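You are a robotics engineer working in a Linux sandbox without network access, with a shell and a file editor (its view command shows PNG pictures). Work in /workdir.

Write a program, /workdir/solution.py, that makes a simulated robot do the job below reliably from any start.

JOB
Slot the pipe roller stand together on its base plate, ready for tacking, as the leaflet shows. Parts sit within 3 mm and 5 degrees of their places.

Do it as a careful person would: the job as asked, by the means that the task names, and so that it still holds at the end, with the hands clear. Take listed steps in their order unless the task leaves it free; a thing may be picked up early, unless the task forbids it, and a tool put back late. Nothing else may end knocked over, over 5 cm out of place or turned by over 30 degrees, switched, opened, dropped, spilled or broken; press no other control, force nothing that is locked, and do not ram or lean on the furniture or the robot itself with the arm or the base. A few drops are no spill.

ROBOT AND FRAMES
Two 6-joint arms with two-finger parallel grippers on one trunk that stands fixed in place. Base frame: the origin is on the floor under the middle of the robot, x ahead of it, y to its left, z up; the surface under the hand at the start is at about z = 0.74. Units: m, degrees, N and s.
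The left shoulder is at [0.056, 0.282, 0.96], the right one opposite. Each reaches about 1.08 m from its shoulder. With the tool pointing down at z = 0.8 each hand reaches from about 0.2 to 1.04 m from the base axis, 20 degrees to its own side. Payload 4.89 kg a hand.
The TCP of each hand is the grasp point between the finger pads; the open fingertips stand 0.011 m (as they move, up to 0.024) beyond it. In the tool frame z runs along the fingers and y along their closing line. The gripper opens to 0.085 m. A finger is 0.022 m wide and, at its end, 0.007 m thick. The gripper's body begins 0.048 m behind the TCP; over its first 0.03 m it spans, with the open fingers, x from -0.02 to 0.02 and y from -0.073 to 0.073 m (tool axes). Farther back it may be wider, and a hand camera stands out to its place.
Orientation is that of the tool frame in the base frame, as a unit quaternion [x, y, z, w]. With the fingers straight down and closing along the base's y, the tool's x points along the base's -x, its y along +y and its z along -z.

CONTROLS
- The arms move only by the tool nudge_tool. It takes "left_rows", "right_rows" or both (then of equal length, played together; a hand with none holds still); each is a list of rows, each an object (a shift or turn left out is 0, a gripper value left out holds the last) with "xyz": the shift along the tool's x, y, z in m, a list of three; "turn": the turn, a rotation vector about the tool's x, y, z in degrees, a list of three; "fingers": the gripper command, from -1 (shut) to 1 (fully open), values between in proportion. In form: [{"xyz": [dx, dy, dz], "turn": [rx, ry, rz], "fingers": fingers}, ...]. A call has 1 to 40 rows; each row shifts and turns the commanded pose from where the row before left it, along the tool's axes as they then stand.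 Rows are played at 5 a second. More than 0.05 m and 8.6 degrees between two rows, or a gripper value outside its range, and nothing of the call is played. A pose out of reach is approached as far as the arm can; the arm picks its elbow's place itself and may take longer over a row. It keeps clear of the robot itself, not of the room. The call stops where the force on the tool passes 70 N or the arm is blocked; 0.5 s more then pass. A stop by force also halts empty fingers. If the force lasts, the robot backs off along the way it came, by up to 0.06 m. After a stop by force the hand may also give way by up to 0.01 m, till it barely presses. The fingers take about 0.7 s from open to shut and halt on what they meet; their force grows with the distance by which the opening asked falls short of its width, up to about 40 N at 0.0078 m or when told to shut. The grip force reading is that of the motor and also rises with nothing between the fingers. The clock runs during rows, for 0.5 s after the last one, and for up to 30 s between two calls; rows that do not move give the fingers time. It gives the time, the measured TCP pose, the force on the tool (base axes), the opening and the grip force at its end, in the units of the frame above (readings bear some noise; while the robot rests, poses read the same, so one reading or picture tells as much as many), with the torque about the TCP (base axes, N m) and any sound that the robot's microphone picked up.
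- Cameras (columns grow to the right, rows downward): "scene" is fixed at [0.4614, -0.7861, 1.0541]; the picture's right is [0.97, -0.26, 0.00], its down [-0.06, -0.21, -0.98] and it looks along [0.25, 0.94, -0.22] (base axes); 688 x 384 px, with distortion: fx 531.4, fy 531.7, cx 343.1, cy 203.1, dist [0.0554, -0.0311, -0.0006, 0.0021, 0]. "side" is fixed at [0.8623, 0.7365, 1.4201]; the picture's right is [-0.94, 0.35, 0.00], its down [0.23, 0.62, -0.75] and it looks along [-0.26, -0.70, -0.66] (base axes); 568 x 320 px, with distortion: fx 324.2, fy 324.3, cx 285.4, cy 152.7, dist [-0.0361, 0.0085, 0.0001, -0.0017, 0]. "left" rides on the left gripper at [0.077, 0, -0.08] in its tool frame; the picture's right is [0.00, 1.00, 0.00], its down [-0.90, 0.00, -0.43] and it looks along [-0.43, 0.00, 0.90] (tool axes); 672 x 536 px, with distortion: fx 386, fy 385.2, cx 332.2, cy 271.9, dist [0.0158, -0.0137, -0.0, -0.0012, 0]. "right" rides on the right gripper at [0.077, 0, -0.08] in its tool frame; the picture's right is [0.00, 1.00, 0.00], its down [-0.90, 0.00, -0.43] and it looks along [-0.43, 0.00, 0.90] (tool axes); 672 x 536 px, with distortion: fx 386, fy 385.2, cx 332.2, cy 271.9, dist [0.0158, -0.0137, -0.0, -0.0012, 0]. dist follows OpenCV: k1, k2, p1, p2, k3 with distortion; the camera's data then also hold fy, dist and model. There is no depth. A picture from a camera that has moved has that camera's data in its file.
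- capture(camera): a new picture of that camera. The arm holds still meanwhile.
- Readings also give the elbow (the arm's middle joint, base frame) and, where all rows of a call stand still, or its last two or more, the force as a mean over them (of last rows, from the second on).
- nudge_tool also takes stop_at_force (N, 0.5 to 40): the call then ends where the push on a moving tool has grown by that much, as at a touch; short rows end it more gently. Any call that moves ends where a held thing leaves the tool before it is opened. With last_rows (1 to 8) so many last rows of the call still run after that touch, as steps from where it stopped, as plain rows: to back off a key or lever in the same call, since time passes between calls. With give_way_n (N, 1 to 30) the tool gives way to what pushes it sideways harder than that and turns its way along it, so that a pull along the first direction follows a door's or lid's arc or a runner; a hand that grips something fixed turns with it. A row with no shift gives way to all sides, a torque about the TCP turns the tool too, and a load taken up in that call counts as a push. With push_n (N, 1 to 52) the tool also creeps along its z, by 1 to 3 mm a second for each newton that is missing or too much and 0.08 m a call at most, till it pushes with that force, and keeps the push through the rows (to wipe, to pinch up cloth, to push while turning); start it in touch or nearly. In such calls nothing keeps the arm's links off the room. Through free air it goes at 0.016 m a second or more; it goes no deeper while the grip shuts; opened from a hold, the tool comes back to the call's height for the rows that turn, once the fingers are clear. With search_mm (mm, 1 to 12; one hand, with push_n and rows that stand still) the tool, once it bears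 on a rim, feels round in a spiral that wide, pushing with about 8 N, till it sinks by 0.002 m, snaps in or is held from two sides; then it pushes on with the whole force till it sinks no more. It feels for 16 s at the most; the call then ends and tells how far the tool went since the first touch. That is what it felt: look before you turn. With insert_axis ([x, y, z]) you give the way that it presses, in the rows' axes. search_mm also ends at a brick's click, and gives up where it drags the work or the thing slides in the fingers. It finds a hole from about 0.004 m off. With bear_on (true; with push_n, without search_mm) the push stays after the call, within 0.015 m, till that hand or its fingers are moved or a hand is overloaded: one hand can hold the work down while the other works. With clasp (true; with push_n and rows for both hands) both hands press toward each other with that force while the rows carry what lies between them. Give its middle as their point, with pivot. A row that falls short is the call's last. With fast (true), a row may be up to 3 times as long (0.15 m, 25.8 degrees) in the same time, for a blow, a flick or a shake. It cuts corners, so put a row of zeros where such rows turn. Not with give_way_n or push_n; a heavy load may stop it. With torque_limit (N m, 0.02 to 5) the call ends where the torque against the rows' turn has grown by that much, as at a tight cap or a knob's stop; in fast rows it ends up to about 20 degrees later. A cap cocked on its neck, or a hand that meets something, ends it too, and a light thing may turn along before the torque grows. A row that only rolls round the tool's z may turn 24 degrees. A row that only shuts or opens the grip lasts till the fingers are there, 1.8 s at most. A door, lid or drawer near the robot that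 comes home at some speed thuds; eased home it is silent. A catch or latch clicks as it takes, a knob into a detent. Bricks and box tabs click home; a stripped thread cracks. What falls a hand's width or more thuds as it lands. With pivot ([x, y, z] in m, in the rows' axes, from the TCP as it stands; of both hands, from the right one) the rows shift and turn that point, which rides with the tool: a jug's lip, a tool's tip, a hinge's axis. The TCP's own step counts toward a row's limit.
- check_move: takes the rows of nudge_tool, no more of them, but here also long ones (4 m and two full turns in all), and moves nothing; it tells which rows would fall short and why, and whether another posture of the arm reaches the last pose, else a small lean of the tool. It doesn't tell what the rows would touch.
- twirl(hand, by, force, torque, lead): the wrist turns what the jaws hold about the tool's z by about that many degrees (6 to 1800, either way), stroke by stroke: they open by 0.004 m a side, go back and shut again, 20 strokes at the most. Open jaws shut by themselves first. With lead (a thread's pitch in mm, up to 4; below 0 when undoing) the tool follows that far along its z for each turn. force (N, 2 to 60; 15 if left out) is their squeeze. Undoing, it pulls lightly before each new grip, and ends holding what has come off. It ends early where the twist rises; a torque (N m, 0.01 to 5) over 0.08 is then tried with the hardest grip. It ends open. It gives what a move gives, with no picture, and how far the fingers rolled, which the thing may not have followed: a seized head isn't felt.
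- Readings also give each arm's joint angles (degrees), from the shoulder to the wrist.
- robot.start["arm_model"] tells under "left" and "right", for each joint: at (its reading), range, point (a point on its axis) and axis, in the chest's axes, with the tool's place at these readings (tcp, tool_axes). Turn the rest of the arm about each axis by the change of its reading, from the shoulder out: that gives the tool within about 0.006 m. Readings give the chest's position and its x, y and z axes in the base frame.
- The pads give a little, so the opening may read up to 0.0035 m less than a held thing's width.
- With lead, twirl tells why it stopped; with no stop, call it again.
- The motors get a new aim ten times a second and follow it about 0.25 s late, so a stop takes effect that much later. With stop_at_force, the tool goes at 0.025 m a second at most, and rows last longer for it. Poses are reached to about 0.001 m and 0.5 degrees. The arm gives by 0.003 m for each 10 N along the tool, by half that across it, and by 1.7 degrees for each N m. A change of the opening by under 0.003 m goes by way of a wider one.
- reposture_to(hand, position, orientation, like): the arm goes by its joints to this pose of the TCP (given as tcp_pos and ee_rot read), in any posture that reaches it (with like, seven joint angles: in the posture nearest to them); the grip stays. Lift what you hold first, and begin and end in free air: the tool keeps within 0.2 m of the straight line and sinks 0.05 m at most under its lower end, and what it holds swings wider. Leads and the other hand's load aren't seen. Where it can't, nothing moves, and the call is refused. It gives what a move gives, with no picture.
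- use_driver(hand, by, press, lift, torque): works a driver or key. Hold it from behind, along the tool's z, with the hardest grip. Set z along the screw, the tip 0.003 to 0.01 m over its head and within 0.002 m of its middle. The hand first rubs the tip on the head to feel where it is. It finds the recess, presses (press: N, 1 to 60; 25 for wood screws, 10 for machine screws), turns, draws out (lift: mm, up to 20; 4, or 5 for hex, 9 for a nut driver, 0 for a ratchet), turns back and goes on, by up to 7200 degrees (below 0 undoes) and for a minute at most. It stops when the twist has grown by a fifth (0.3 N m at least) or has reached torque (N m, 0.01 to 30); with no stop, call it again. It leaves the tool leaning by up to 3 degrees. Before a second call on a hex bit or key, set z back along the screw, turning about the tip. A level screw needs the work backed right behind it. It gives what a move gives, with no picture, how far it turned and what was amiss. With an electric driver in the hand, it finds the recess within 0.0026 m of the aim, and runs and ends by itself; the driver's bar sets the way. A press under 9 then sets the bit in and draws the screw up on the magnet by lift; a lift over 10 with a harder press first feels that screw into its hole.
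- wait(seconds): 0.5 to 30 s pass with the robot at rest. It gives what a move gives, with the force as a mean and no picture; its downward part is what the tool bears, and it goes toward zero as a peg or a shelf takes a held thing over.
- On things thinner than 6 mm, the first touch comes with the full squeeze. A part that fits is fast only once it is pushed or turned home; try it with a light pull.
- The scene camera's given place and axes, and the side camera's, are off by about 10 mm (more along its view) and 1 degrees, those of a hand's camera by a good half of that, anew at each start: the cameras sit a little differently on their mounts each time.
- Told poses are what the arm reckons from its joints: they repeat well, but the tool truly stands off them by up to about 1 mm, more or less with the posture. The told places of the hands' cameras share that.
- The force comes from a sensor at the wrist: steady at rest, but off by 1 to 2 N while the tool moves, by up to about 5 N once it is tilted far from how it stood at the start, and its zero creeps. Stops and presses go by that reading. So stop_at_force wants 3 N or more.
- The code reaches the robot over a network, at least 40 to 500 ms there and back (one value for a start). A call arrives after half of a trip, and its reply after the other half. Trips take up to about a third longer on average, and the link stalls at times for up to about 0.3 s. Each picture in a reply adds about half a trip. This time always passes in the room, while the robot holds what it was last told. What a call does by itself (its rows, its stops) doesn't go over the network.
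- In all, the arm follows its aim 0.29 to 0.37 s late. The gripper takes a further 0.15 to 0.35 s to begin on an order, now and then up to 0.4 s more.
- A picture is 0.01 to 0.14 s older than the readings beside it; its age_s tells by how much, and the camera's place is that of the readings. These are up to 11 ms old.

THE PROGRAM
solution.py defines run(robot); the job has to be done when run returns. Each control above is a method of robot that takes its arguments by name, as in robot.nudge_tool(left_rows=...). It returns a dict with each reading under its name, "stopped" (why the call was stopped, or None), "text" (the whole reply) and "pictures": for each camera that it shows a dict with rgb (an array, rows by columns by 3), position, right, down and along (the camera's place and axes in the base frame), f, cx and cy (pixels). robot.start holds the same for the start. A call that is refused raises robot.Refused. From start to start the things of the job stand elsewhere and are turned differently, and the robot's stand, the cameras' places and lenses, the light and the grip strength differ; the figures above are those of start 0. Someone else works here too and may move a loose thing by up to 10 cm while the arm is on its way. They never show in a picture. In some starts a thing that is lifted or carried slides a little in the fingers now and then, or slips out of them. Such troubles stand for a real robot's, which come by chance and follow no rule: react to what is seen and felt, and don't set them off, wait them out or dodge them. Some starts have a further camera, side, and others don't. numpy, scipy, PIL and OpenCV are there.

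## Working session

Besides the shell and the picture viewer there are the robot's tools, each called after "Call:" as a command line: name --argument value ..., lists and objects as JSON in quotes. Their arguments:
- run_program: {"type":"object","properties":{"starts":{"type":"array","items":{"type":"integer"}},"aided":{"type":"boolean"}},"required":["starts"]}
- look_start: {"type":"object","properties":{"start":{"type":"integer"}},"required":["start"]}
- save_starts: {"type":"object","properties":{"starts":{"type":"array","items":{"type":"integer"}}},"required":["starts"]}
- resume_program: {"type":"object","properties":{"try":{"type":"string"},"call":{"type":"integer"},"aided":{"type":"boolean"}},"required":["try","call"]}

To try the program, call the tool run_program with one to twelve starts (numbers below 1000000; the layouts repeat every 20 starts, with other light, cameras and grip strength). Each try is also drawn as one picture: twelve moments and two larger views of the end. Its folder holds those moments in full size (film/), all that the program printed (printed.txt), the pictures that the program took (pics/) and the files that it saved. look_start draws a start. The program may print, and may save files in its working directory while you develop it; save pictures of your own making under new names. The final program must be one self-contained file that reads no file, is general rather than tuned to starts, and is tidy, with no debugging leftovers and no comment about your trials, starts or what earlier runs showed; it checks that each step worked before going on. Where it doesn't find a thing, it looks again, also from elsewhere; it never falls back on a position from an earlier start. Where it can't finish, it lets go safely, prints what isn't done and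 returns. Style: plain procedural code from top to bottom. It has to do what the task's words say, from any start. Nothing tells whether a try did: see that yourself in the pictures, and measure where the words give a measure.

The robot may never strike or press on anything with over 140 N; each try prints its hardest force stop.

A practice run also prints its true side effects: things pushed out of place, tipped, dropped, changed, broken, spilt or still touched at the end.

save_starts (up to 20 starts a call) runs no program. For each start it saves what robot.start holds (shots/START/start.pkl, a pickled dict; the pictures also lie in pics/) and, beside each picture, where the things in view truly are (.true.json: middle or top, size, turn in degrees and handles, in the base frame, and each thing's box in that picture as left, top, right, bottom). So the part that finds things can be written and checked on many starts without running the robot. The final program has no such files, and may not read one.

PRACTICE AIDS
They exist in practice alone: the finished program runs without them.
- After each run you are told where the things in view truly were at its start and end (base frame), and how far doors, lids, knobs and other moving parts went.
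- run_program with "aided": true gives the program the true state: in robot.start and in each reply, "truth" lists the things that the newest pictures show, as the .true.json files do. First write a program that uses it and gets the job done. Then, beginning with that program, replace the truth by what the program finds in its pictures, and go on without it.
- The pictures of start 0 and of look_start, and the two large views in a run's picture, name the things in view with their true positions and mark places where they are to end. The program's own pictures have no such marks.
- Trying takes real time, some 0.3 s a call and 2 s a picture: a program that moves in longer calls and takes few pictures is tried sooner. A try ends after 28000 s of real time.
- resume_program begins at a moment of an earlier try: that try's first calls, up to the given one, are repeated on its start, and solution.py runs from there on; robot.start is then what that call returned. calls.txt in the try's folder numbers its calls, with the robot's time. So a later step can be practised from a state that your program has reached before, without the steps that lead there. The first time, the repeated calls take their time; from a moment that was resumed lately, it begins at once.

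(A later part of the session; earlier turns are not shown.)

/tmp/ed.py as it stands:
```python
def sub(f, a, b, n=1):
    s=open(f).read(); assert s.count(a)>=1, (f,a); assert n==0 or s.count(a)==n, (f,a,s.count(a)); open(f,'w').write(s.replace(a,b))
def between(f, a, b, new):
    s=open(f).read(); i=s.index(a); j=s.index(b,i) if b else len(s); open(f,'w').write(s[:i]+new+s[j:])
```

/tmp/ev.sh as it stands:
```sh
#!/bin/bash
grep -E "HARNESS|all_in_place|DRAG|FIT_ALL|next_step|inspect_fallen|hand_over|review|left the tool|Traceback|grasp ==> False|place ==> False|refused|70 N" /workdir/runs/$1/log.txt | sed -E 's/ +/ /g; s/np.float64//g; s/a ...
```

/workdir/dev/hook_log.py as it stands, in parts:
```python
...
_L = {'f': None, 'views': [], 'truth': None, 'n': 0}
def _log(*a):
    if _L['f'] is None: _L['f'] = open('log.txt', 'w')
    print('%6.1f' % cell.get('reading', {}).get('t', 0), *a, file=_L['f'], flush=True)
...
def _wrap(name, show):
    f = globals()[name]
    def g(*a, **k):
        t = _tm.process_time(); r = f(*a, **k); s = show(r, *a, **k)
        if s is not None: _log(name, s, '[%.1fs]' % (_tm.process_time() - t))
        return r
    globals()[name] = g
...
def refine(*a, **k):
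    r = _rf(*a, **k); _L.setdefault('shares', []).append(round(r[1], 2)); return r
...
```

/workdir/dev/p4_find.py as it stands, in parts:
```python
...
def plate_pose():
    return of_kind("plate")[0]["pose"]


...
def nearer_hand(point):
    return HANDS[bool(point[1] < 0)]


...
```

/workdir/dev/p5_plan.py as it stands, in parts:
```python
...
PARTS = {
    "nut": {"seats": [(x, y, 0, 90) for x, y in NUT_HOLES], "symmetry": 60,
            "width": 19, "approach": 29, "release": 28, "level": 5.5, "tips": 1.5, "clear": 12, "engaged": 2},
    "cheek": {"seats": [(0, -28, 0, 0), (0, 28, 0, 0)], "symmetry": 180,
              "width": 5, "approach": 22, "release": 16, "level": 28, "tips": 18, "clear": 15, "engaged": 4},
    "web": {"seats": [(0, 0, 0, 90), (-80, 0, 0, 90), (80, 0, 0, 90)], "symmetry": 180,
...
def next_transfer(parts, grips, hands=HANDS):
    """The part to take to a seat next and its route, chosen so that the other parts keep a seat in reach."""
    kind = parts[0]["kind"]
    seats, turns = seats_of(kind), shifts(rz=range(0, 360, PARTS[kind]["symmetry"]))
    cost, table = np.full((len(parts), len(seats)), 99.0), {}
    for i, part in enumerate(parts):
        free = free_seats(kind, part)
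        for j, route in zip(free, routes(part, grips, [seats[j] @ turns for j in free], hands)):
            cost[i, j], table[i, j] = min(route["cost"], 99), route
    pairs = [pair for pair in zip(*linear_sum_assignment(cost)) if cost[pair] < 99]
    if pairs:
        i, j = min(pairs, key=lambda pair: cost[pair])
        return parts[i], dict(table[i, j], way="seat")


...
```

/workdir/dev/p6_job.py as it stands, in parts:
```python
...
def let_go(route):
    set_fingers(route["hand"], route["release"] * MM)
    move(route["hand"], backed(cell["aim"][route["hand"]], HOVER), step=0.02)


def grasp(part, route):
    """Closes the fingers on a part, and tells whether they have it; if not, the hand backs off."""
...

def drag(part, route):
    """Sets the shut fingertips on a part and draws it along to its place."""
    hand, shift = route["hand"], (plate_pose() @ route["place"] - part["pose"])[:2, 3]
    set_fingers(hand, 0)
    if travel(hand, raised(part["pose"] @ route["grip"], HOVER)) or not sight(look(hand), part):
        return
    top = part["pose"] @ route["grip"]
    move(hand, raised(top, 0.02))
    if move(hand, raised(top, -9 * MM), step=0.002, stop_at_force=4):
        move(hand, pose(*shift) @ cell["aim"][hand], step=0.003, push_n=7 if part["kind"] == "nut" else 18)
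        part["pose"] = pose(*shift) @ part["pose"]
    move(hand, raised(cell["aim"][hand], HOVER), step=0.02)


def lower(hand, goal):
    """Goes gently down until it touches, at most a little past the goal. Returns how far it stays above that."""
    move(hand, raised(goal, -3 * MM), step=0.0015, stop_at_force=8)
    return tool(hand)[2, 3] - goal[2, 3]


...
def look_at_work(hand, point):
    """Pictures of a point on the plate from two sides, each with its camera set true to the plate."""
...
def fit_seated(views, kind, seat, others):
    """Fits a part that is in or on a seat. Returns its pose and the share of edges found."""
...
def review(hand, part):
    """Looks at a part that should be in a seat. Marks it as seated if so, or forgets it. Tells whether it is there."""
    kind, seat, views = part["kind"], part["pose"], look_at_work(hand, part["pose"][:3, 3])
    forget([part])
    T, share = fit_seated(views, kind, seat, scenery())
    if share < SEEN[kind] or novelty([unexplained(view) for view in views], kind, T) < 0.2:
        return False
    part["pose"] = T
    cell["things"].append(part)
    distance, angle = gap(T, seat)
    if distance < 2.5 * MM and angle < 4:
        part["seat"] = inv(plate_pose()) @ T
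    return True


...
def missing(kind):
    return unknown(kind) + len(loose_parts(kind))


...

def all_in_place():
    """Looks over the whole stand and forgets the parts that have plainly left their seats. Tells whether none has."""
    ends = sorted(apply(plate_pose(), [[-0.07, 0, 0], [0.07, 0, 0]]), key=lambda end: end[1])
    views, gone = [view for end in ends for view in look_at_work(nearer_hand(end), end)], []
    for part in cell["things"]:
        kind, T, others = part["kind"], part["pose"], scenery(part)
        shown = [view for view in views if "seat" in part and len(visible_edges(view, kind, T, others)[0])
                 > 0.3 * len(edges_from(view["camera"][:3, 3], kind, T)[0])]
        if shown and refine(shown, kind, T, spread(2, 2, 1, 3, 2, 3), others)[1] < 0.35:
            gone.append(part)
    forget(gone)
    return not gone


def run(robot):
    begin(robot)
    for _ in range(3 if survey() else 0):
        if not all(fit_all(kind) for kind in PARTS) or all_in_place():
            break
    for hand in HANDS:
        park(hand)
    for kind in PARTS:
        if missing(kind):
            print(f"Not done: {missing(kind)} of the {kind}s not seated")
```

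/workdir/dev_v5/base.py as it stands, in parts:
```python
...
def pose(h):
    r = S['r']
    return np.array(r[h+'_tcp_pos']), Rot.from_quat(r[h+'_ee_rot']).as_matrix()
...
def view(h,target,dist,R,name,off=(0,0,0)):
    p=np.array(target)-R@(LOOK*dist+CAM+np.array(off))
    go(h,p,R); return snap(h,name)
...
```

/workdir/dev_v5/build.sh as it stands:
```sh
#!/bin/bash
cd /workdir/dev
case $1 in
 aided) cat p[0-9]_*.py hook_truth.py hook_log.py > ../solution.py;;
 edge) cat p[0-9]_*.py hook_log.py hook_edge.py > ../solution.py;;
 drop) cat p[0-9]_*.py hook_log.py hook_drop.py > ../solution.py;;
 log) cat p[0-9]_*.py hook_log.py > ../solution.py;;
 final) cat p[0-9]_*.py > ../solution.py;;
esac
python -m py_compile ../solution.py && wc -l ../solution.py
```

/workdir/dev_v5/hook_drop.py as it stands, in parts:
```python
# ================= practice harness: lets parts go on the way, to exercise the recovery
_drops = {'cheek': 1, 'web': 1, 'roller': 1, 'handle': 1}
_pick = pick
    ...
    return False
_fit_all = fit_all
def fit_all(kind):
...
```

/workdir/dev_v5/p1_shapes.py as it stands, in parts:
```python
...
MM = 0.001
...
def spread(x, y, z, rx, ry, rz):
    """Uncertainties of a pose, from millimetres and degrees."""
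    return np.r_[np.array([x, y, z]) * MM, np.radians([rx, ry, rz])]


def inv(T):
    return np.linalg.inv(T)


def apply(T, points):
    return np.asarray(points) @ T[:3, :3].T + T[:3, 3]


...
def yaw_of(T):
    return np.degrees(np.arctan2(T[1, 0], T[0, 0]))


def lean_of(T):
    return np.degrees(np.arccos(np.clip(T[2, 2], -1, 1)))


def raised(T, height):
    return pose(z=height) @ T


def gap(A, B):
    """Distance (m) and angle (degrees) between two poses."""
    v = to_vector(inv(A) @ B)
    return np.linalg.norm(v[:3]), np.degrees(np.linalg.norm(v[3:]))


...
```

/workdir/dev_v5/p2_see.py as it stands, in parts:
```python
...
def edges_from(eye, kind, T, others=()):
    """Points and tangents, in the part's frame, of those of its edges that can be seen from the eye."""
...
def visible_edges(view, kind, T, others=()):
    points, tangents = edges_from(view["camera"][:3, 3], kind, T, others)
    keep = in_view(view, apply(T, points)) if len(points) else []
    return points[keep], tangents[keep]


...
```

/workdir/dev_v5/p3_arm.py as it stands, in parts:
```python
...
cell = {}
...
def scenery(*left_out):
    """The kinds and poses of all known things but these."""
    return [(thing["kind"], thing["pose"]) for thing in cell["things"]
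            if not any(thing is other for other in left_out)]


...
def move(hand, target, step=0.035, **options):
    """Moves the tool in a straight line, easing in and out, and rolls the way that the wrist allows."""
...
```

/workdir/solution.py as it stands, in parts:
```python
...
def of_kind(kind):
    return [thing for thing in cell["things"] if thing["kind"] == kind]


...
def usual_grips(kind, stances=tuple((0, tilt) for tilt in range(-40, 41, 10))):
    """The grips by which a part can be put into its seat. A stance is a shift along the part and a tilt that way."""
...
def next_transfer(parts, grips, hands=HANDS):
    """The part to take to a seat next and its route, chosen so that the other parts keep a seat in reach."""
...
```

```bash
cd /workdir/dev; cat > /tmp/e1.py <<'EOF'
exec(open('/tmp/ed.py').read())
f='p6_job.py'
sub(f,'''        move(hand, pose(*shift) @ cell["aim"][hand], step=0.003, push_n=7 if part["kind"] == "nut" else 18)
''','''        push = 7 if part["kind"] == "nut" else 13
        move(hand, raised(cell["aim"][hand], -push * 0.25 * MM), step=0.001)
        move(hand, pose(*shift) @ cell["aim"][hand], step=0.003, push_n=push)
''')
sub(f,'''def lower(hand, goal):''','''def twist(nut, route):
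    """Turns a nut in its hole until its sides lie as the seat's do. Tells whether the fingers had it."""
    if not grasp(nut, route):
        return False
    seat = plate_pose() @ route["place"]
    turned = nut["pose"] @ pose(yaw=(yaw_of(seat) - yaw_of(nut["pose"]) + 30) % 60 - 30)
    move(route["hand"], turned @ route["turn"] @ route["grip"])
    let_go(route)
    nut["pose"] = seat
    return True


def lower(hand, goal):''')
sub(f,'''        part["seat"] = inv(plate_pose()) @ T
''','''        part["seat"] = inv(plate_pose()) @ seat
''')
sub(f,'''        drag(part, route)
    elif pick''','''        drag(part, route)
    elif route["way"] == "twist":
        if twist(part, route) and review(route["hand"], part):
            return True
    elif pick''')
between(f,'def all_in_place():','def run(robot):','''def all_in_place():
    """Looks over the whole stand, and closely at each part that seems to have moved. Tells whether all are seated."""
    ends = sorted(apply(plate_pose(), [[-0.07, 0, 0], [0.07, 0, 0]]), key=lambda end: end[1])
    views = [view for end in ends for view in look_at_work(nearer_hand(end), end)]
    for part in [part for part in cell["things"] if "seat" in part]:
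        kind, seat, others = part["kind"], plate_pose() @ part["seat"], scenery(part)
        shown = [view for view in views if len(visible_edges(view, kind, seat, others)[0])
                 > 0.3 * len(edges_from(view["camera"][:3, 3], kind, seat)[0])]
        if shown and kind == "nut":
            T, share = fit_seated(shown, kind, seat, others)
            moved = share < 0.35 or gap(T, seat)[1] > 4
        else:
            moved = shown and refine(shown, kind, part["pose"], spread(2, 2, 1, 3, 2, 3), others)[1] < 0.35
        if moved:
            del part["seat"]
            part["pose"] = seat
            review(nearer_hand(seat[:3, 3]), part)
    return not any(missing(kind) for kind in PARTS)


''')
f='p5_plan.py'
sub(f,'''        return parts[i], dict(table[i, j], way="seat")
''','''        in_hole = kind == "nut" and gap(parts[i]["pose"], plate_pose() @ seats[j])[0] < 1.5 * MM
        return parts[i], dict(table[i, j], way="twist" if in_hole and lean_of(parts[i]["pose"]) < 3 else "seat")
''')
EOF
python /tmp/e1.py; awk 'length>120' p*.py; grep -n "def play" -A14 p3_arm.py | head -20
```

```text
114:def play(hand, rows, aim, **options):
115-    """Plays rows that end at the aim and keeps track of the commanded pose. Tells why they stopped, if so."""
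116-    for first in range(0, len(rows), 40):
117-        try:
118-            cell["reading"] = cell["robot"].nudge_tool(**{hand + "_rows": rows[first:first + 40]}, **options)
119-        except cell["robot"].Refused as refusal:
120-            cell["reading"] = dict(cell["reading"], stopped=f"refused: {refusal}")
121-        if cell["reading"]["stopped"]:
122-            break
123-    distance, angle = gap(aim, tool(hand))
124-    astray = cell["reading"]["stopped"] or distance > 1.5 * MM or angle > 0.8
125-    cell["aim"][hand] = aim @ from_vector(to_vector(inv(aim) @ tool(hand)) * (1 if astray else 0.25))
126-    return cell["reading"]["stopped"]
127-
128-
```

```bash
cd /workdir/dev; cat > hook_spin.py <<'EOF'

# ================= practice harness: turns a seated nut before the last check
_aip2 = all_in_place
def all_in_place():
    if not _L.get('spun'):
        _L['spun'] = True
        rng = np.random.default_rng(int(abs(cell['mount']['left'][0, 3]) * 1e9))
        nut = of_kind('nut')[rng.integers(4)]
        seat = nut.pop('seat'); step = next_transfer([nut], usual_grips('nut'))
        if step and grasp(nut, step[1]):
            r = step[1]; a = rng.choice([-1, 1]) * rng.uniform(8, 25)
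            move(r['hand'], nut['pose'] @ pose(yaw=a) @ r['turn'] @ r['grip']); let_go(r)
            _log('HARNESS spun nut at', nut['pose'][:3, 3] * 1000, 'by', a)
        nut['seat'] = seat; nut['pose'] = plate_pose() @ seat
    return _aip2()
_wrap('twist', lambda r, *a: '==> %s' % bool(r))
EOF
python - <<'EOF'
s=open('hook_drop.py').read()
s=s[:s.index('_fit_all = fit_all')]
open('hook_drop2.py','w').write(s.replace("_drops = {'cheek': 1, 'web': 1, 'roller': 1, 'handle': 1}","_drops = {'cheek': 1, 'web': 1, 'roller': 0, 'handle': 1}"))
EOF
sed -i 's#^ log) # spin) cat p[0-9]_*.py hook_log.py hook_drop2.py hook_spin.py > ../solution.py;;\n log) #' build.sh; ./build.sh spin; sed -i 's/|review|/|review|twist ==|/' /tmp/ev.sh
```

```text
1739 ../solution.py
```

Call:
run_program --starts '[461,479,462,466]' --aided true

```text
start 461: the program ran to its end; ended at 1466 s after 567 calls; force stops 0; side effects: none; picture: runs/020_start461/film.png
truly, at the start (base frame, m): slotted base plate middle [0.804, 0.062, 0.744], turned 20.0 degrees; cross web middle [0.726, 0.35, 0.775], turned -90.0 degrees; cross web middle [0.768, 0.35, 0.775], turned -90.0 degrees; cross web middle [0.81, 0.35, 0.775], turned -90.0 degrees; notched side cheek middle [0.852, 0.35, 0.787], turned -90.0 degrees; notched side cheek middle [0.894, 0.35, 0.787], turned -90.0 degrees; orange roller middle [0.87, -0.199, 0.777], turned -90.0 degrees; loop handle middle [0.755, -0.175, 0.779], turned -90.0 degrees; orange roller middle [0.87, -0.309, 0.777], turned -90.0 degrees; loop handle middle [0.755, -0.23, 0.779], turned -90.0 degrees; coppered weld nut middle [0.932, -0.091, 0.747], turned -68.0 degrees; coppered weld nut middle [0.653, -0.373, 0.747], turned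 -37.0 degrees; coppered weld nut middle [0.825, -0.449, 0.747], turned 171.0 degrees; coppered weld nut middle [0.911, -0.378, 0.747], turned -150.0 degrees
truly, at the end (base frame, m): slotted base plate middle [0.804, 0.062, 0.744], turned 20.0 degrees; cross web middle [0.729, 0.035, 0.766], turned -70.0 degrees; cross web middle [0.88, 0.088, 0.766], turned 110.0 degrees; cross web middle [0.804, 0.062, 0.766], turned 110.0 degrees; notched side cheek middle [0.814, 0.036, 0.778], turned 20.0 degrees; notched side cheek middle [0.795, 0.088, 0.778], turned 20.0 degrees; orange roller middle [0.759, 0.046, 0.803], turned -160.0 degrees; loop handle middle [0.919, 0.103, 0.775], turned -160.0 degrees; orange roller middle [0.85, 0.078, 0.803], turned -160.0 degrees; loop handle middle [0.69, 0.021, 0.775], turned -161.0 degrees; coppered weld nut middle [0.939, 0.047, 0.751], turned -40.0 degrees; coppered weld nut middle [0.669, 0.077, 0.751], turned -40.0 degrees; coppered weld nut middle [0.71, -0.035, 0.751], turned 140.0 degrees; coppered weld nut middle [0.9, 0.158, 0.751], turned -41.0 degrees
t=1466 real=1777 views=150

start 479: the program ran to its end; ended at 2423 s after 853 calls; force stops 0; side effects: none; picture: runs/020_start479/film.png
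truly, at the start (base frame, m): slotted base plate middle [0.776, 0.18, 0.744], turned -2.0 degrees; cross web middle [0.726, 0.35, 0.775], turned -90.0 degrees; cross web middle [0.768, 0.35, 0.775], turned -90.0 degrees; cross web middle [0.81, 0.35, 0.775], turned -90.0 degrees; notched side cheek middle [0.852, 0.35, 0.787], turned -90.0 degrees; notched side cheek middle [0.894, 0.35, 0.787], turned -90.0 degrees; orange roller middle [0.87, -0.199, 0.777], turned -90.0 degrees; loop handle middle [0.755, -0.175, 0.779], turned -90.0 degrees; orange roller middle [0.87, -0.309, 0.777], turned -90.0 degrees; loop handle middle [0.755, -0.23, 0.779], turned -90.0 degrees; coppered weld nut middle [0.638, -0.313, 0.747], turned 84.0 degrees; coppered weld nut middle [0.754, -0.114, 0.747], turned 69.0 degrees; coppered weld nut middle [0.933, -0.11, 0.747], turned 147.0 degrees; coppered weld nut middle [1.035, -0.195, 0.747], turned 54.0 degrees
truly, at the end (base frame, m): slotted base plate middle [0.776, 0.18, 0.744], turned -2.0 degrees; cross web middle [0.776, 0.18, 0.766], turned -92.0 degrees; cross web middle [0.768, 0.351, 0.775], turned -90.0 degrees; cross web middle [0.791, 0.324, 0.775], turned -91.0 degrees; notched side cheek middle [0.775, 0.152, 0.778], turned -2.0 degrees; notched side cheek middle [0.777, 0.208, 0.778], turned 178.0 degrees; orange roller middle [0.87, -0.199, 0.777], turned -90.0 degrees; loop handle middle [0.755, -0.175, 0.779], turned -90.0 degrees; orange roller middle [0.87, -0.309, 0.777], turned -90.0 degrees; loop handle middle [0.755, -0.23, 0.779], turned -90.0 degrees; coppered weld nut middle [0.652, 0.126, 0.751], turned 117.0 degrees; coppered weld nut middle [0.9, 0.234, 0.751], turned -122.0 degrees; coppered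 weld nut middle [0.656, 0.244, 0.751], turned 178.0 degrees; coppered weld nut middle [0.895, 0.116, 0.751], turned 58.0 degrees
Not done: 2 of the webs not seated
Not done: 2 of the rollers not seated
Not done: 2 of the handles not seated
t=2423 real=2897 views=311

start 462: the program ran to its end; ended at 1571 s after 559 calls; force stops 0; side effects: none; picture: runs/020_start462/film.png
truly, at the start (base frame, m): slotted base plate middle [0.779, 0.103, 0.744], turned -71.0 degrees; cross web middle [0.676, 0.4, 0.775], turned -90.0 degrees; cross web middle [0.718, 0.4, 0.775], turned -90.0 degrees; cross web middle [0.76, 0.4, 0.775], turned -90.0 degrees; notched side cheek middle [0.802, 0.4, 0.787], turned -90.0 degrees; notched side cheek middle [0.844, 0.4, 0.787], turned -90.0 degrees; orange roller middle [0.82, -0.149, 0.777], turned -90.0 degrees; loop handle middle [0.705, -0.125, 0.779], turned -90.0 degrees; orange roller middle [0.82, -0.259, 0.777], turned -90.0 degrees; loop handle middle [0.705, -0.18, 0.779], turned -90.0 degrees; coppered weld nut middle [0.809, 0.04, 0.755], turned -14.0 degrees; coppered weld nut middle [0.61, -0.284, 0.747], turned -132.0 degrees; coppered weld nut middle [0.938, -0.135, 0.747], turned -83.0 degrees; coppered weld nut middle [0.759, -0.051, 0.755], turned -33.0 degrees
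truly, at the end (base frame, m): slotted base plate middle [0.776, 0.104, 0.744], turned -71.0 degrees; cross web middle [0.676, 0.4, 0.775], turned -90.0 degrees; cross web middle [0.718, 0.4, 0.775], turned -90.0 degrees; cross web middle [0.76, 0.4, 0.775], turned -90.0 degrees; notched side cheek middle [0.81, 0.188, 0.75], turned 180.0 degrees; notched side cheek middle [0.746, 0.092, 0.781], turned 109.0 degrees; orange roller middle [0.82, -0.149, 0.777], turned -90.0 degrees; loop handle middle [0.705, -0.125, 0.779], turned -90.0 degrees; orange roller middle [0.82, -0.259, 0.777], turned -90.0 degrees; loop handle middle [0.705, -0.18, 0.779], turned -90.0 degrees; coppered weld nut middle [0.76, -0.031, 0.751], turned -11.0 degrees; coppered weld nut middle [0.872, 0.007, 0.751], turned -131.0 degrees; coppered weld nut middle [0.681, 0.2, 0.751], turned -71.0 degrees; coppered weld nut middle [0.793, 0.238, 0.751], turned -17.0 degrees
Not done: 2 of the cheeks not seated
Not done: 3 of the webs not seated
Not done: 2 of the rollers not seated
Not done: 2 of the handles not seated
t=1571 real=2534 views=155

start 466: the program ran to its end; ended at 1957 s after 703 calls; force stops 0; side effects: none; picture: runs/020_start466/film.png
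truly, at the start (base frame, m): slotted base plate middle [0.611, 0.175, 0.744], turned -87.0 degrees; cross web middle [0.526, 0.45, 0.775], turned -90.0 degrees; cross web middle [0.568, 0.45, 0.775], turned -90.0 degrees; cross web middle [0.61, 0.45, 0.775], turned -90.0 degrees; notched side cheek middle [0.652, 0.45, 0.787], turned -90.0 degrees; notched side cheek middle [0.694, 0.45, 0.787], turned -90.0 degrees; orange roller middle [0.67, -0.099, 0.777], turned -90.0 degrees; loop handle middle [0.555, -0.075, 0.779], turned -90.0 degrees; orange roller middle [0.67, -0.209, 0.777], turned -90.0 degrees; loop handle middle [0.555, -0.13, 0.779], turned -90.0 degrees; coppered weld nut middle [0.419, 0.131, 0.747], turned -106.0 degrees; coppered weld nut middle [0.549, -0.359, 0.747], turned -138.0 degrees; coppered weld nut middle [0.46, -0.234, 0.747], turned 10.0 degrees; coppered weld nut middle [0.715, -0.005, 0.747], turned -6.0 degrees; roller stand leaflet middle [0.916, 0.139, 0.873], turned -103.0 degrees; ear defenders middle [0.96, 0.63, 0.781], turned -100.0 degrees
truly, at the end (base frame, m): slotted base plate middle [0.61, 0.175, 0.744], turned -87.0 degrees; cross web middle [0.611, 0.175, 0.766], turned 3.0 degrees; cross web middle [0.606, 0.255, 0.766], turned 3.0 degrees; cross web middle [0.615, 0.095, 0.766], turned 3.0 degrees; notched side cheek middle [0.582, 0.174, 0.778], turned -87.0 degrees; notched side cheek middle [0.638, 0.177, 0.778], turned -87.0 degrees; orange roller middle [0.608, 0.224, 0.803], turned -87.0 degrees; loop handle middle [0.603, 0.297, 0.775], turned 93.0 degrees; orange roller middle [0.613, 0.128, 0.803], turned -87.0 degrees; loop handle middle [0.617, 0.054, 0.775], turned 93.0 degrees; coppered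 weld nut middle [0.677, 0.057, 0.751], turned -87.0 degrees; coppered weld nut middle [0.558, 0.05, 0.751], turned -146.0 degrees; coppered weld nut middle [0.544, 0.294, 0.751], turned 34.0 degrees; coppered weld nut middle [0.663, 0.3, 0.751], turned -87.0 degrees
t=1957 real=2795 views=209
```

```bash
for r in 461 479 462 466; do echo == $r; /tmp/ev.sh 020_start$r 150; done
```

```text
== 461
 215 seat nut at [ 652 -373 744. ] lean 0 right cost 1 tool lean 0/0
 272 review ==> True seated nut
 272 seat nut at [ 824 -448 744. ] lean 0 right cost 1 tool lean 0/0
 326 review ==> True seated nut
 326 seat nut at [931 -91 744. ] lean 0 right cost 5 tool lean 30/30
 378 review ==> True seated nut
 378 detour nut at [ 910 -378 744. ] lean 0 right cost 1 tool lean 9/9
 454 seat nut at [805 63 751] lean 0 left cost 2 tool lean 10/10
 507 review ==> True seated nut
 507 seat cheek at [851 349 756] lean 0 left cost 0 tool lean 0/0
 535 HARNESS lets go of cheek at [796 99 909]
 588 review ==> False NOT SEATED cheek
 629 insp cheek v67 spot [796 99] ==> True (([ 795, 98, 755, 0, -0, -165]), (0.05507339096805156)) best 0 
 629 seat cheek at [795 98 755] lean 0 left cost -0 tool lean 0/0
 687 review ==> True seated cheek
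 687 seat cheek at [893 349 756] lean 0 left cost -0 tool lean 0/0
 742 review ==> True seated cheek
 742 seat web at [767 349 756] lean 0 left cost -0 tool lean 0/0
 770 HARNESS lets go of web at [730 55 911]
 822 review ==> False NOT SEATED web
 875 insp web v94 spot [704 129] ==> True (([699, 110, 750, 13, 124, 108 ]), (97.48569709747747)) best 0 
 875 seat web at [809 349 756] lean 0 left cost -0 tool lean 0/0
 943 review ==> True seated web
 943 seat web at [725 349 756] lean 0 left cost -0 tool lean 0/0
1008 review ==> True seated web
1008 drag web at [699 110 750] lean 97 left cost 15 tool lean 0/0
1052 insp web v108 spot [694 210 ] ==> True (([688, 180, 742, 16, 119, 117]), (90.96278104086517)) best 0 
1052 handover web at [688 180 742] lean 91 right cost 14 tool lean 1/45
1105 hand_over ==> seat
1145 review ==> True seated web
1145 seat roller at [ 869 -199. 776] lean 0 right cost 1 tool lean 0/0
1206 review ==> True seated roller
1206 seat roller at [ 868 -309 776] lean 0 right cost 2 tool lean 12/12
1262 review ==> True seated roller
1262 seat handle at [ 755 -229 751] lean 1 right cost -0 tool lean 1/0
1281 HARNESS lets go of handle at [ 754. -230 860]
1323 seat handle at [ 754 -230 751] lean 1 right cost -0 tool lean 1/0
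1375 review ==> True seated handle
1375 seat handle at [ 754 -176 751] lean 1 left cost 1 tool lean 20/20
1432 review ==> True seated handle
1456 all_in_place ==> True [0, 0, 0, 0, 0, 0, 0, 0, 0, 0, 0, 0, 0]
== 479
 209 seat nut at [ 636 -312 744. ] lean 0 right cost 1 tool lean 0/0
 265 review ==> True seated nut
 265 seat nut at [ 753 -113 744. ] lean 0 left cost 2 tool lean 10/10
 329 review ==> True seated nut
 329 seat nut at [ 931 -109 744. ] lean 0 right cost 2 tool lean 10/10
 386 review ==> True seated nut
 386 seat nut at [1032 -193 744. ] lean 0 right cost 5 tool lean 30/30
 407 grasp ==> False
 459 seat nut at [ 995 -139 744. ] lean 0 right cost 6 tool lean 20/20
 510 review ==> True seated nut
 510 seat cheek at [852 349 756] lean 0 left cost 0 tool lean 0/0
 541 HARNESS lets go of cheek at [803 261 910]
 592 review ==> False NOT SEATED cheek
 633 insp cheek v73 spot [803 261] ==> True (([ 757, 197, 751, 9, -104, -135]), (75.40541730346217)) best 0 
 633 handover cheek at [757 197 751] lean 75 left cost 14 tool lean 7/37
 660 #264 left {} p [753 218 911] F [0, 0, -0] w 0 stopped in row 7 (left hand): the held thing left the tool
 663 hand_over ==> handover
 709 review ==> False NOT SEATED cheek
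 748 insp cheek v88 spot [751 210] ==> True (([ 755, 190, 751, 8, -121, -123]), (88.97995606039)) best 0 
 748 handover cheek at [755 190 751] lean 89 left cost 10 tool lean 1/45
 802 hand_over ==> seat
 838 review ==> True seated cheek
 838 seat cheek at [894 350 756] lean 0 left cost -0 tool lean 0/0
 896 review ==> True seated cheek
 896 seat web at [810 349 756] lean 0 left cost 0 tool lean 0/0
 921 HARNESS lets go of web at [789 319 909]
 975 review ==> False NOT SEATED web
1027 insp web v117 spot [790 319 ] ==> True (([790, 324, 757, 0, 1 , 88]), (1.2796742972881914)) best 0 
1027 seat web at [726 349 756] lean 0 left cost 0 tool lean 0/0
1088 review ==> True seated web
1088 none
1138 review ==> False NOT SEATED web
1179 insp web v136 spot [790 319 ] ==> True (([789, 323, 757, 0, 1, 88]), (1.35249881475692)) best 0 
1179 seat web at [789 323 757] lean 1 left cost 0 tool lean 1/0
1200 grasp ==> False
1248 review ==> False NOT SEATED web
1289 insp web v151 spot [790 323] ==> True (([790, 324, 757, -1, 0, -91]), (1.1294057820616552)) best 0 
1289 none
1345 review ==> False NOT SEATED web
1383 insp web v165 spot [790 323] ==> True (([789, 323, 757, 0, 1, 88]), (1.2613940959866112)) best 0 
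1383 none
1435 review ==> False NOT SEATED web
1472 insp web v179 spot [790 323] ==> True (([790, 323, 757, 0 , 0, 89]), (0.9903838162448961)) best 0 
1472 seat web at [790 323 757] lean 1 left cost 0 tool lean 1/0
1493 grasp ==> False
1541 review ==> False NOT SEATED web
1579 insp web v194 spot [790 324] ==> True (([789 , 324, 757, 0, 1, 88]), (1.2215619605453054)) best 0 
1579 none
1635 review ==> False NOT SEATED web
1674 insp web v208 spot [790 324] ==> True (([790, 323, 757, -1, 0, -91]), (1.3001085828288848)) best 0 
1674 none
1727 review ==> False NOT SEATED web
1770 insp web v222 spot [790 324] ==> True (([790 , 324. , 757, 0, 1, 88]), (1.141211638924541)) best 0 
1770 seat web at [790 324. 757] lean 1 left cost 0 tool lean 1/0
1793 grasp ==> False
1842 review ==> False NOT SEATED web
1886 insp web v237 spot [790 323] ==> True (([789, 324, 757, -1, 0, -91]), (1.5111666458467277)) best 0 
1886 none
1946 review ==> False NOT SEATED web
1988 insp web v251 spot [790 323] ==> True (([790, 324, 757, 0, 1, 88 ]), (1.3492109127404635)) best 0 
1988 none
2044 review ==> False NOT SEATED web
2087 insp web v265 spot [790 323] ==> True (([790, 324, 757, 0, 0 , 88]), (1.056953223013995)) best 0 
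2087 seat web at [790 324 757] lean 1 left cost 0 tool lean 1/0
2109 grasp ==> False
2158 review ==> False NOT SEATED web
2201 insp web v280 spot [790 323] ==> True (([790, 323, 757, -1, 0, -91]), (1.2901060547780472)) best 0 
2201 none
2262 review ==> False NOT SEATED web
2305 insp web v294 spot [790 323] ==> True (([790, 324, 757, 0, 1, 88]), (1.3152493263664913)) best 0 
2305 none
2363 review ==> False NOT SEATED web
2408 insp web v308 spot [790 323] ==> True (([790 , 323, 757, 0, 1, 88]), (1.17748288471272)) best 0 
== 462
 219 seat nut at [758 -50 752] lean 0 left cost 1 tool lean 0/0
 288 review ==> True seated nut
 288 seat nut at [809 40 752] lean 0 left cost 1 tool lean 0/0
 338 review ==> True seated nut
 338 seat nut at [ 610 -284 744. ] lean 0 left cost 2 tool lean 10/10
 389 review ==> True seated nut
 389 seat nut at [ 938 -134 744. ] lean 0 right cost 2 tool lean 10/10
 447 review ==> True seated nut
 447 seat cheek at [803 400 756] lean 1 left cost 0 tool lean 1/0
 479 HARNESS lets go of cheek at [803 230. 910]
 529 review ==> False NOT SEATED cheek
 569 insp cheek v64 spot [810 198] ==> True (([811, 218, 749, 90, -0, 0]), (90.26607380310226)) best 0 
 569 seat cheek at [844 400 756] lean 0 left cost -0 tool lean 0/0
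 629 review ==> True NOT SEATED cheek
 629 seat cheek at [753 93 750] lean 2 left cost -0 tool lean 2/0
 722 place ==> False
 795 review ==> True NOT SEATED cheek
 795 seat cheek at [750 94 750] lean 2 left cost -0 tool lean 2/0
 894 place ==> False
 961 review ==> False NOT SEATED cheek
1005 insp cheek v106 spot [752 94] ==> False best 0 
1051 insp cheek v109 spot [489 49] ==> False best 0 
1098 insp cheek v112 spot [490 331] ==> False best 0 
1098 drag cheek at [811 218 749] lean 90 left cost 15 tool lean 0/0
1167 insp cheek v116 spot [814 162] ==> True (([810, 219, 750 , 90, -0, -0]), (90.65287873762334)) best 0 
1167 drag cheek at [810 219 750 ] lean 91 left cost 15 tool lean 0/0
1210 insp cheek v120 spot [820 163] ==> True (([810, 219, 750, 90, -0, -0]), (90.50962367332588)) best 0 
1210 drag cheek at [810 219 750] lean 91 left cost 15 tool lean 0/0
1253 insp cheek v124 spot [820 163] ==> True (([811, 219, 750, 90 , -0, -0]), (90.89957920418053)) best 0 
1253 drag cheek at [811 219 750] lean 91 left cost 15 tool lean 0/0
1298 insp cheek v128 spot [816 156] ==> True (([811 , 219, 750, 90, -0, -0]), (90.6076475889238)) best 0 
1298 drag cheek at [811 219 750] lean 91 left cost 15 tool lean 0/0
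1341 insp cheek v132 spot [820 163] ==> True (([811, 219, 750, 90 , -0 , -0]), (90.90250913991271)) best 0 
1341 drag cheek at [811 219 750] lean 91 left cost 15 tool lean 0/0
1386 insp cheek v136 spot [816 156 ] ==> True (([811, 219, 750 , 90, -0, -0]), (90.70711429431114)) best 0 
1386 drag cheek at [811 219 750 ] lean 91 left cost 15 tool lean 0/0
1430 insp cheek v140 spot [816 157] ==> True (([811, 219 , 750, 90, -0, -0 ]), (90.74668299927862)) best 0 
1430 drag cheek at [811 219 750] lean 91 left cost 15 tool lean 0/0
1474 insp cheek v144 spot [815 161 ] ==> True (([811 , 219 , 750, 90, -0, -0 ]), (90.62000852811744)) best 0 
1474 drag cheek at [811 219 750] lean 91 left cost 15 tool lean 0/0
1518 insp cheek v148 spot [816 157] ==> True (([811, 219, 750, 90, -0, -0]), (90.61678182936653)) best 0 
1518 drag cheek at [811 219 750] lean 91 left cost 15 tool lean 0/0
1562 insp cheek v152 spot [815 161] ==> True (([811, 219, 750, 90, -0, -0]), (90.95119708425214)) best 0 
== 466
 218 seat nut at [419 130 744. ] lean 0 right cost 1 tool lean 0/0
 275 review ==> True seated nut
 275 seat nut at [ 460 -233 744. ] lean 0 left cost 1 tool lean 0/0
 337 review ==> True seated nut
 337 seat nut at [714 -5 744. ] lean 0 left cost 1 tool lean 0/0
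 388 review ==> True seated nut
 388 seat nut at [ 548 -358 744. ] lean 0 right cost 1 tool lean 0/0
 443 review ==> True seated nut
 443 seat cheek at [653 450 756] lean 0 left cost 0 tool lean 0/0
 473 HARNESS lets go of cheek at [645 310 910]
 582 review ==> False NOT SEATED cheek
 623 insp cheek v76 spot [645 309] ==> True (([645, 292, 759, 2, -3, 91]), (3.9026426358496598)) best 0 
 623 seat cheek at [645 292 759] lean 4 left cost -0 tool lean 4/0
 705 review ==> True seated cheek
 705 seat cheek at [695 449 756] lean 0 left cost -0 tool lean 0/0
 757 review ==> True seated cheek
 757 seat web at [611 450 756] lean 0 left cost -0 tool lean 0/0
 779 HARNESS lets go of web at [611. 449 842]
 881 seat web at [611 454 756] lean 0 left cost -0 tool lean 0/0
 942 review ==> True seated web
 942 seat web at [568 449 756] lean 0 left cost -0 tool lean 0/0
1009 review ==> True seated web
1009 seat web at [526 449 756] lean 0 left cost 0 tool lean 0/0
1068 review ==> True seated web
1068 seat roller at [670 -98 776] lean 0 left cost 1 tool lean 0/0
1124 review ==> True seated roller
1124 seat roller at [ 670 -208 776] lean 0 right cost 1 tool lean 0/0
1182 review ==> True seated roller
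1182 seat handle at [ 554 -129 751] lean 0 left cost -0 tool lean 0/0
1211 HARNESS lets go of handle at [ 555 -129 867]
1260 review ==> False NOT SEATED handle
1301 insp handle v146 spot [ 567 -127] ==> True (([ 564, -145, 759, 9, 125, 120]), (92.28627114971613)) best 0 
1301 handover handle at [ 564 -145 759] lean 92 left cost 9 tool lean 2/45
1383 hand_over ==> seat
1426 review ==> True seated handle
1426 none
1476 review ==> False NOT SEATED handle
1504 insp handle v165 spot [ 555 -129] ==> False best 0 
1553 insp handle v168 spot [1037 676] ==> False best 0 
1600 insp handle v171 spot [965 662] ==> False best 0 
1600 none
1678 review ==> False NOT SEATED handle
1710 insp handle v183 spot [580 14] ==> True (([596, 27 , 753, 94, -32, -40]), (96.97487504476622)) best 0 
1710 handover handle at [596 27 753] lean 97 right cost 10 tool lean 10/45
1767 hand_over ==> seat
1818 review ==> True seated handle
1841 HARNESS spun nut at [559 49 748] by 16.69686249909898
1877 review ==> True NOT SEATED nut
1877 all_in_place ==> False [0, 0, 0, 0, 0, 0, 0, 0, 0, 0, 0, 0, 0]
1877 twist nut at [559 49 748] lean 1 left cost 3 tool lean 1/0
1900 twist ==> True
1912 review ==> True seated nut
1949 all_in_place ==> True [0, 0, 0, 0, 0, 0, 0, 0, 0, 0, 0, 0, 0]
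```

```bash
cd /workdir/runs; cat /tmp/v.py; grep -n -A12 "1098.* drag" 020_start462/log.txt | cut -c1-220 | head -40; python /tmp/v.py 020_start462 65 116
```

```text
import sys; sys.path.insert(0,'/workdir/dev')
from lib import *
start(0); d=load(sys.argv[1]); ims=[]
for i in map(int,sys.argv[2:]):
    v=view_of(d,i); ims.append(draw(v,[t for t in scenery() if t[0] in PARTS]))
sheet(ims,2)
377:1098.3 next_step drag cheek at [811.32 218.99 749.96] lean 90 -> [-67.26  64.83] lean 90 left cost 15.2 tool lean 0/0 grip [   0.   26.   28.   -0. -127.  127.] w0 [1.9s]
378-1098.3   #398 left {} p [487.7 326.  959. ] F [-0.4, -0.3, -0.6] w 0.0 
379-1137.0 locate v115 cheek d=[-1.59 -0.09 -1.29  0.29 -0.52  0.52] share 0.83 [0.1s]
380-1139.7   #403 left {'stop_at_force': 4} p [808.9 192.1 776.3] F [-0.1, -0.4, 0.5] w 0.0 stopped in row 13 (left hand): TOUCH
381-1145.6   #405 left {'push_n': 13} p [815.2 165.8 776.2] F [-2.5, 6.9, 11.5] w 0.0 
382-1145.6       []
383-1167.4 inspect_fallen cheek v116 spot [814.65 162.74] ==> True (array([810.65, 219.41, 750.5 ,  90.65,  -0.61,  -0.27]), np.float64(90.65287873762334)) best 0.69 truth [([0.809, 0.188, 0.75], 180.0, 90), ([0.746, 0.0
384-1167.4 advance ==> True [2.6s]
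385-1167.4 next_transfer seat cheek at [550.   0. 990.] lean 45 -> [  0. -28.] lean 0 right cost 0.3 tool lean 45/0 grip [ 48.   0.  42.   0. 180.   0.] w5 [0.2s]
386-1167.4 next_transfer seat cheek at [550.   0. 990.] lean 45 -> [  0. -28.] lean 0 left cost 0.3 tool lean 45/0 grip [-48.   0.  42.   0. 180.   0.] w5 [0.2s]
387-1167.4 next_transfer seat cheek at [550.   0. 990.] lean 45 -> [  0. -28.] lean 0 right cost 0.3 tool lean 45/0 grip [ 48.   0.  42.   0. 180.   0.] w5 [0.1s]
388-1167.4 next_transfer seat cheek at [550.   0. 990.] lean 45 -> [  0. -28.] lean 0 left cost 0.3 tool lean 45/0 grip [-48.   0.  42.   0. 180.   0.] w5 [0.2s]
389-1167.4 next_step drag cheek at [810.65 219.41 750.5 ] lean 91 -> [-67.54  69.55] lean 91 left cost 15.1 tool lean 0/0 grip [   0.   26.   28.    0. -126.  128.] w0 [2.3s]
```

View /tmp/a.png

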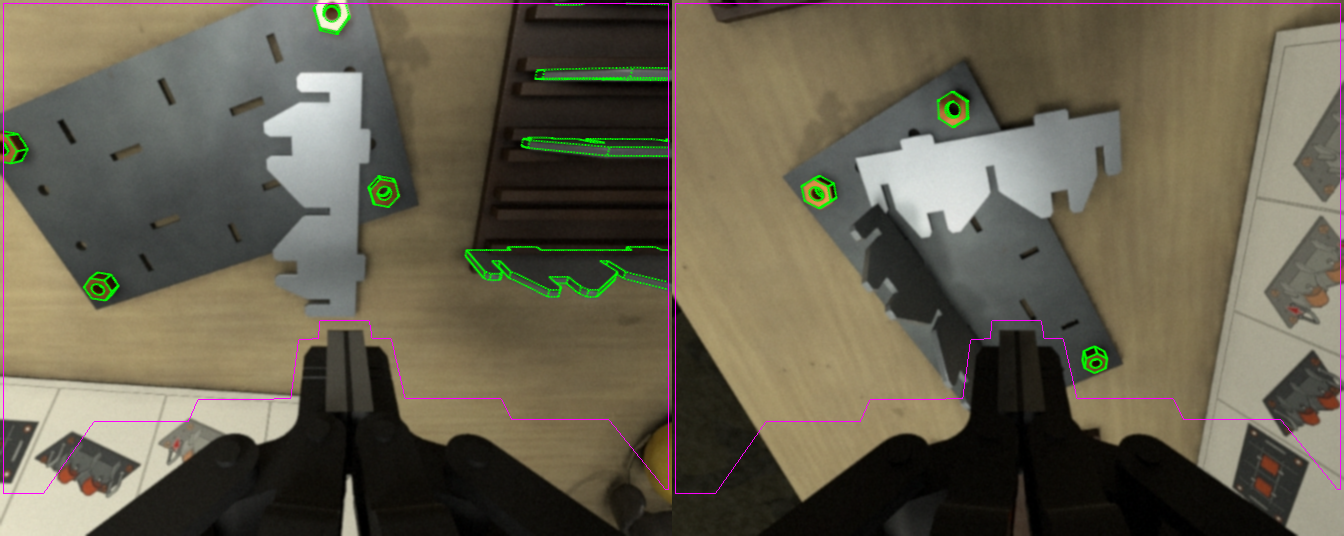

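```bash
cd /workdir/runs; for r in 017* 018* 019*; do echo "$r: $(grep -E 'next_step|left the tool' $r/log.txt | grep -B1 'left the tool' | grep next_step | awk '{printf "%s-%s ", $3, $4}') | $(grep -c 'place ==> False' $r/log.txt) pf $(grep -c 'pick ==> False' $r/log.txt) pkf"; done
```

```text
017_start400: seat-handle  | 0 pf 2 pkf
017_start401: seat-web seat-handle handover-handle  | 1 pf 5 pkf
017_start402:  | 0 pf 0 pkf
017_start403: seat-nut  | 1 pf 0 pkf
017_start404:  | 0 pf 0 pkf
017_start405: seat-nut seat-cheek seat-web  | 4 pf 2 pkf
017_start406: seat-nut seat-nut seat-web  | 7 pf 1 pkf
017_start407:  | 0 pf 1 pkf
017_start408:  | 0 pf 0 pkf
017_start409:  | 0 pf 0 pkf
017_start410:  | 0 pf 0 pkf
017_start411:  | 0 pf 0 pkf
018_start412: seat-nut seat-web  | 0 pf 2 pkf
018_start413:  | 0 pf 1 pkf
018_start414: seat-cheek  | 0 pf 1 pkf
018_start415:  | 0 pf 0 pkf
018_start416:  | 0 pf 1 pkf
018_start417:  | 0 pf 0 pkf
018_start418:  | 0 pf 0 pkf
018_start419:  | 0 pf 0 pkf
018_start421:  | 0 pf 0 pkf
018_start426: seat-nut seat-cheek  | 2 pf 0 pkf
018_start441: seat-web  | 1 pf 7 pkf
018_start446: seat-nut seat-nut  | 2 pf 0 pkf
019_start401:  | 0 pf 1 pkf
019_start406:  | 0 pf 1 pkf
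019_start426: seat-handle seat-handle seat-handle  | 1 pf 2 pkf
019_start441:  | 0 pf 1 pkf
```

```bash
cd /workdir/runs; for r in 017* 018* 019*; do grep -E 'next_step|left the tool|inspect_fallen.*True' $r/log.txt | grep -B1 -A2 'left the tool' | grep -v "^--" | sed -E 's/ +/ /g; s/np.float64//g; s/array//g; s/truth.*//; s/ \[[0-9.]+s\]//; s/\.[0-9]+([], ])/\1/g; s/ cost.*//; s/F \[.*//' | awk -v r=$r '/left|right/ && /#/ {if (prev !~ / nut /) {print r ": " prev; print "      " $0; getline; print "      " $0}} {prev=$0}' | cut -c1-150; done
```

```text
017_start400:  925 next_step seat handle at [ 653 -229 751] lean 0 -> [-122. 0.] lean 0 right
       944 #383 right {} p [ 654 -229 879] 
      1013 inspect_fallen handle v104 spot [ 652 -214] ==> True (([ 653, -232, 758, 1, -127, -123]), (91.96359053857464)) best 0 
017_start401:  695 next_step seat web at [810 349 756] lean 0 -> [-80. 0.] lean 0 left
       715 #260 left {} p [810 349 861] 
       762 next_step seat web at [768 350 756] lean 0 -> [-80. 0.] lean 0 left
017_start401: 1211 next_step seat handle at [ 755 -173 751] lean 1 -> [122. 0.] lean 0 left
      1289 #463 left {} p [773 225 946] 
      1360 inspect_fallen handle v123 spot [699 251] ==> True (([712, 263, 747, 85, -37. , -35]), (91.34373204640859)) best 0 
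017_start401: 2364 next_step handover handle at [712 267 747 ] lean 91 -> [-259 28] lean 45 left
      2410 #774 left {} p [715 236 836] 
      2482 inspect_fallen handle v227 spot [697 253] ==> True (([761, 251, 767, 106, -59, -36]), (118.35882851947535)) best 0 
017_start405:  667 next_step seat cheek at [843 299 756] lean 1 -> [ 0. 28.] lean 0 left
       685 #271 left {} p [844 299 868] 
       761 inspect_fallen cheek v77 spot [843 299] ==> True (([850, 300, 768, 72 , -63, -64]), (89.7290750641065)) best 0 
017_start405:  916 next_step seat web at [758 299 756] lean 0 -> [-80. 0.] lean 0 left
       935 #361 left {} p [760 299 910] 
       978 next_step seat web at [759 299 756] lean 1 -> [-80. 0.] lean 0 left
017_start406: 1513 next_step seat web at [525. 448 756] lean 0 -> [0. 0.] lean 0 left
      1608 #582 left {} p [569 305 910] 
      1747 inspect_fallen web v170 spot [569 305 ] ==> True (([578 , 299, 751, 29, 12, 30]), (31.78793087620745)) best 0 
018_start412:  784 next_step seat web at [575 450 756 ] lean 0 -> [0. 0.] lean 0 left
       802 #313 left {} p [576. 450 864] 
       846 next_step seat web at [618 450 756] lean 0 -> [0. 0.] lean 0 left
018_start414:  593 next_step seat cheek at [752 299 756] lean 0 -> [ 0. 28.] lean 0 left
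       614 #215 left {} p [751 299 864] 
       662 next_step seat cheek at [752 301 756] lean 0 -> [ 0. -28.] lean 0 left
018_start426:  510 next_step seat cheek at [652 450 756] lean 0 -> [ 0. 28.] lean 0 left
       540 #226 left {} p [639 176 875] 
       765 next_step seat cheek at [694 450 756] lean 0 -> [ 0. -28.] lean 0 left
018_start441:  654 next_step seat web at [809 349 756] lean 0 -> [0. 0.] lean 0 left
       675 #291 left {} p [808 263 909] 
       742 inspect_fallen web v82 spot [808 263] ==> True (([817, 314, 767, 78, 52, 52]), (90.40485115661097)) best 0 
019_start426:  859 next_step seat handle at [ 553 -130 751] lean 0 -> [-122. 0.] lean 0 left
       878 #355 left {} p [ 555 -130. 865] 
       913 next_step seat handle at [ 554 -131 751] lean 1 -> [-122. 0.] lean 0 left
019_start426:  913 next_step seat handle at [ 554 -131 751] lean 1 -> [-122. 0.] lean 0 left
       938 #380 left {} p [ 554 -130 873] 
      1032 inspect_fallen handle v107 spot [ 554 -130] ==> True (([ 555, -75, 757, 1, -0, -179]), (0.6662689558976896)) best 0 
019_start426: 1032 next_step seat handle at [ 554 -129 751] lean 0 -> [-122. 0.] lean 0 left
      1089 #423 left {} p [586 139 911] 
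      1175 inspect_fallen handle v122 spot [675 53 ] ==> True (([658, 64, 755, 88, 41, 38]), (95.6254665978412)) best 0 
```

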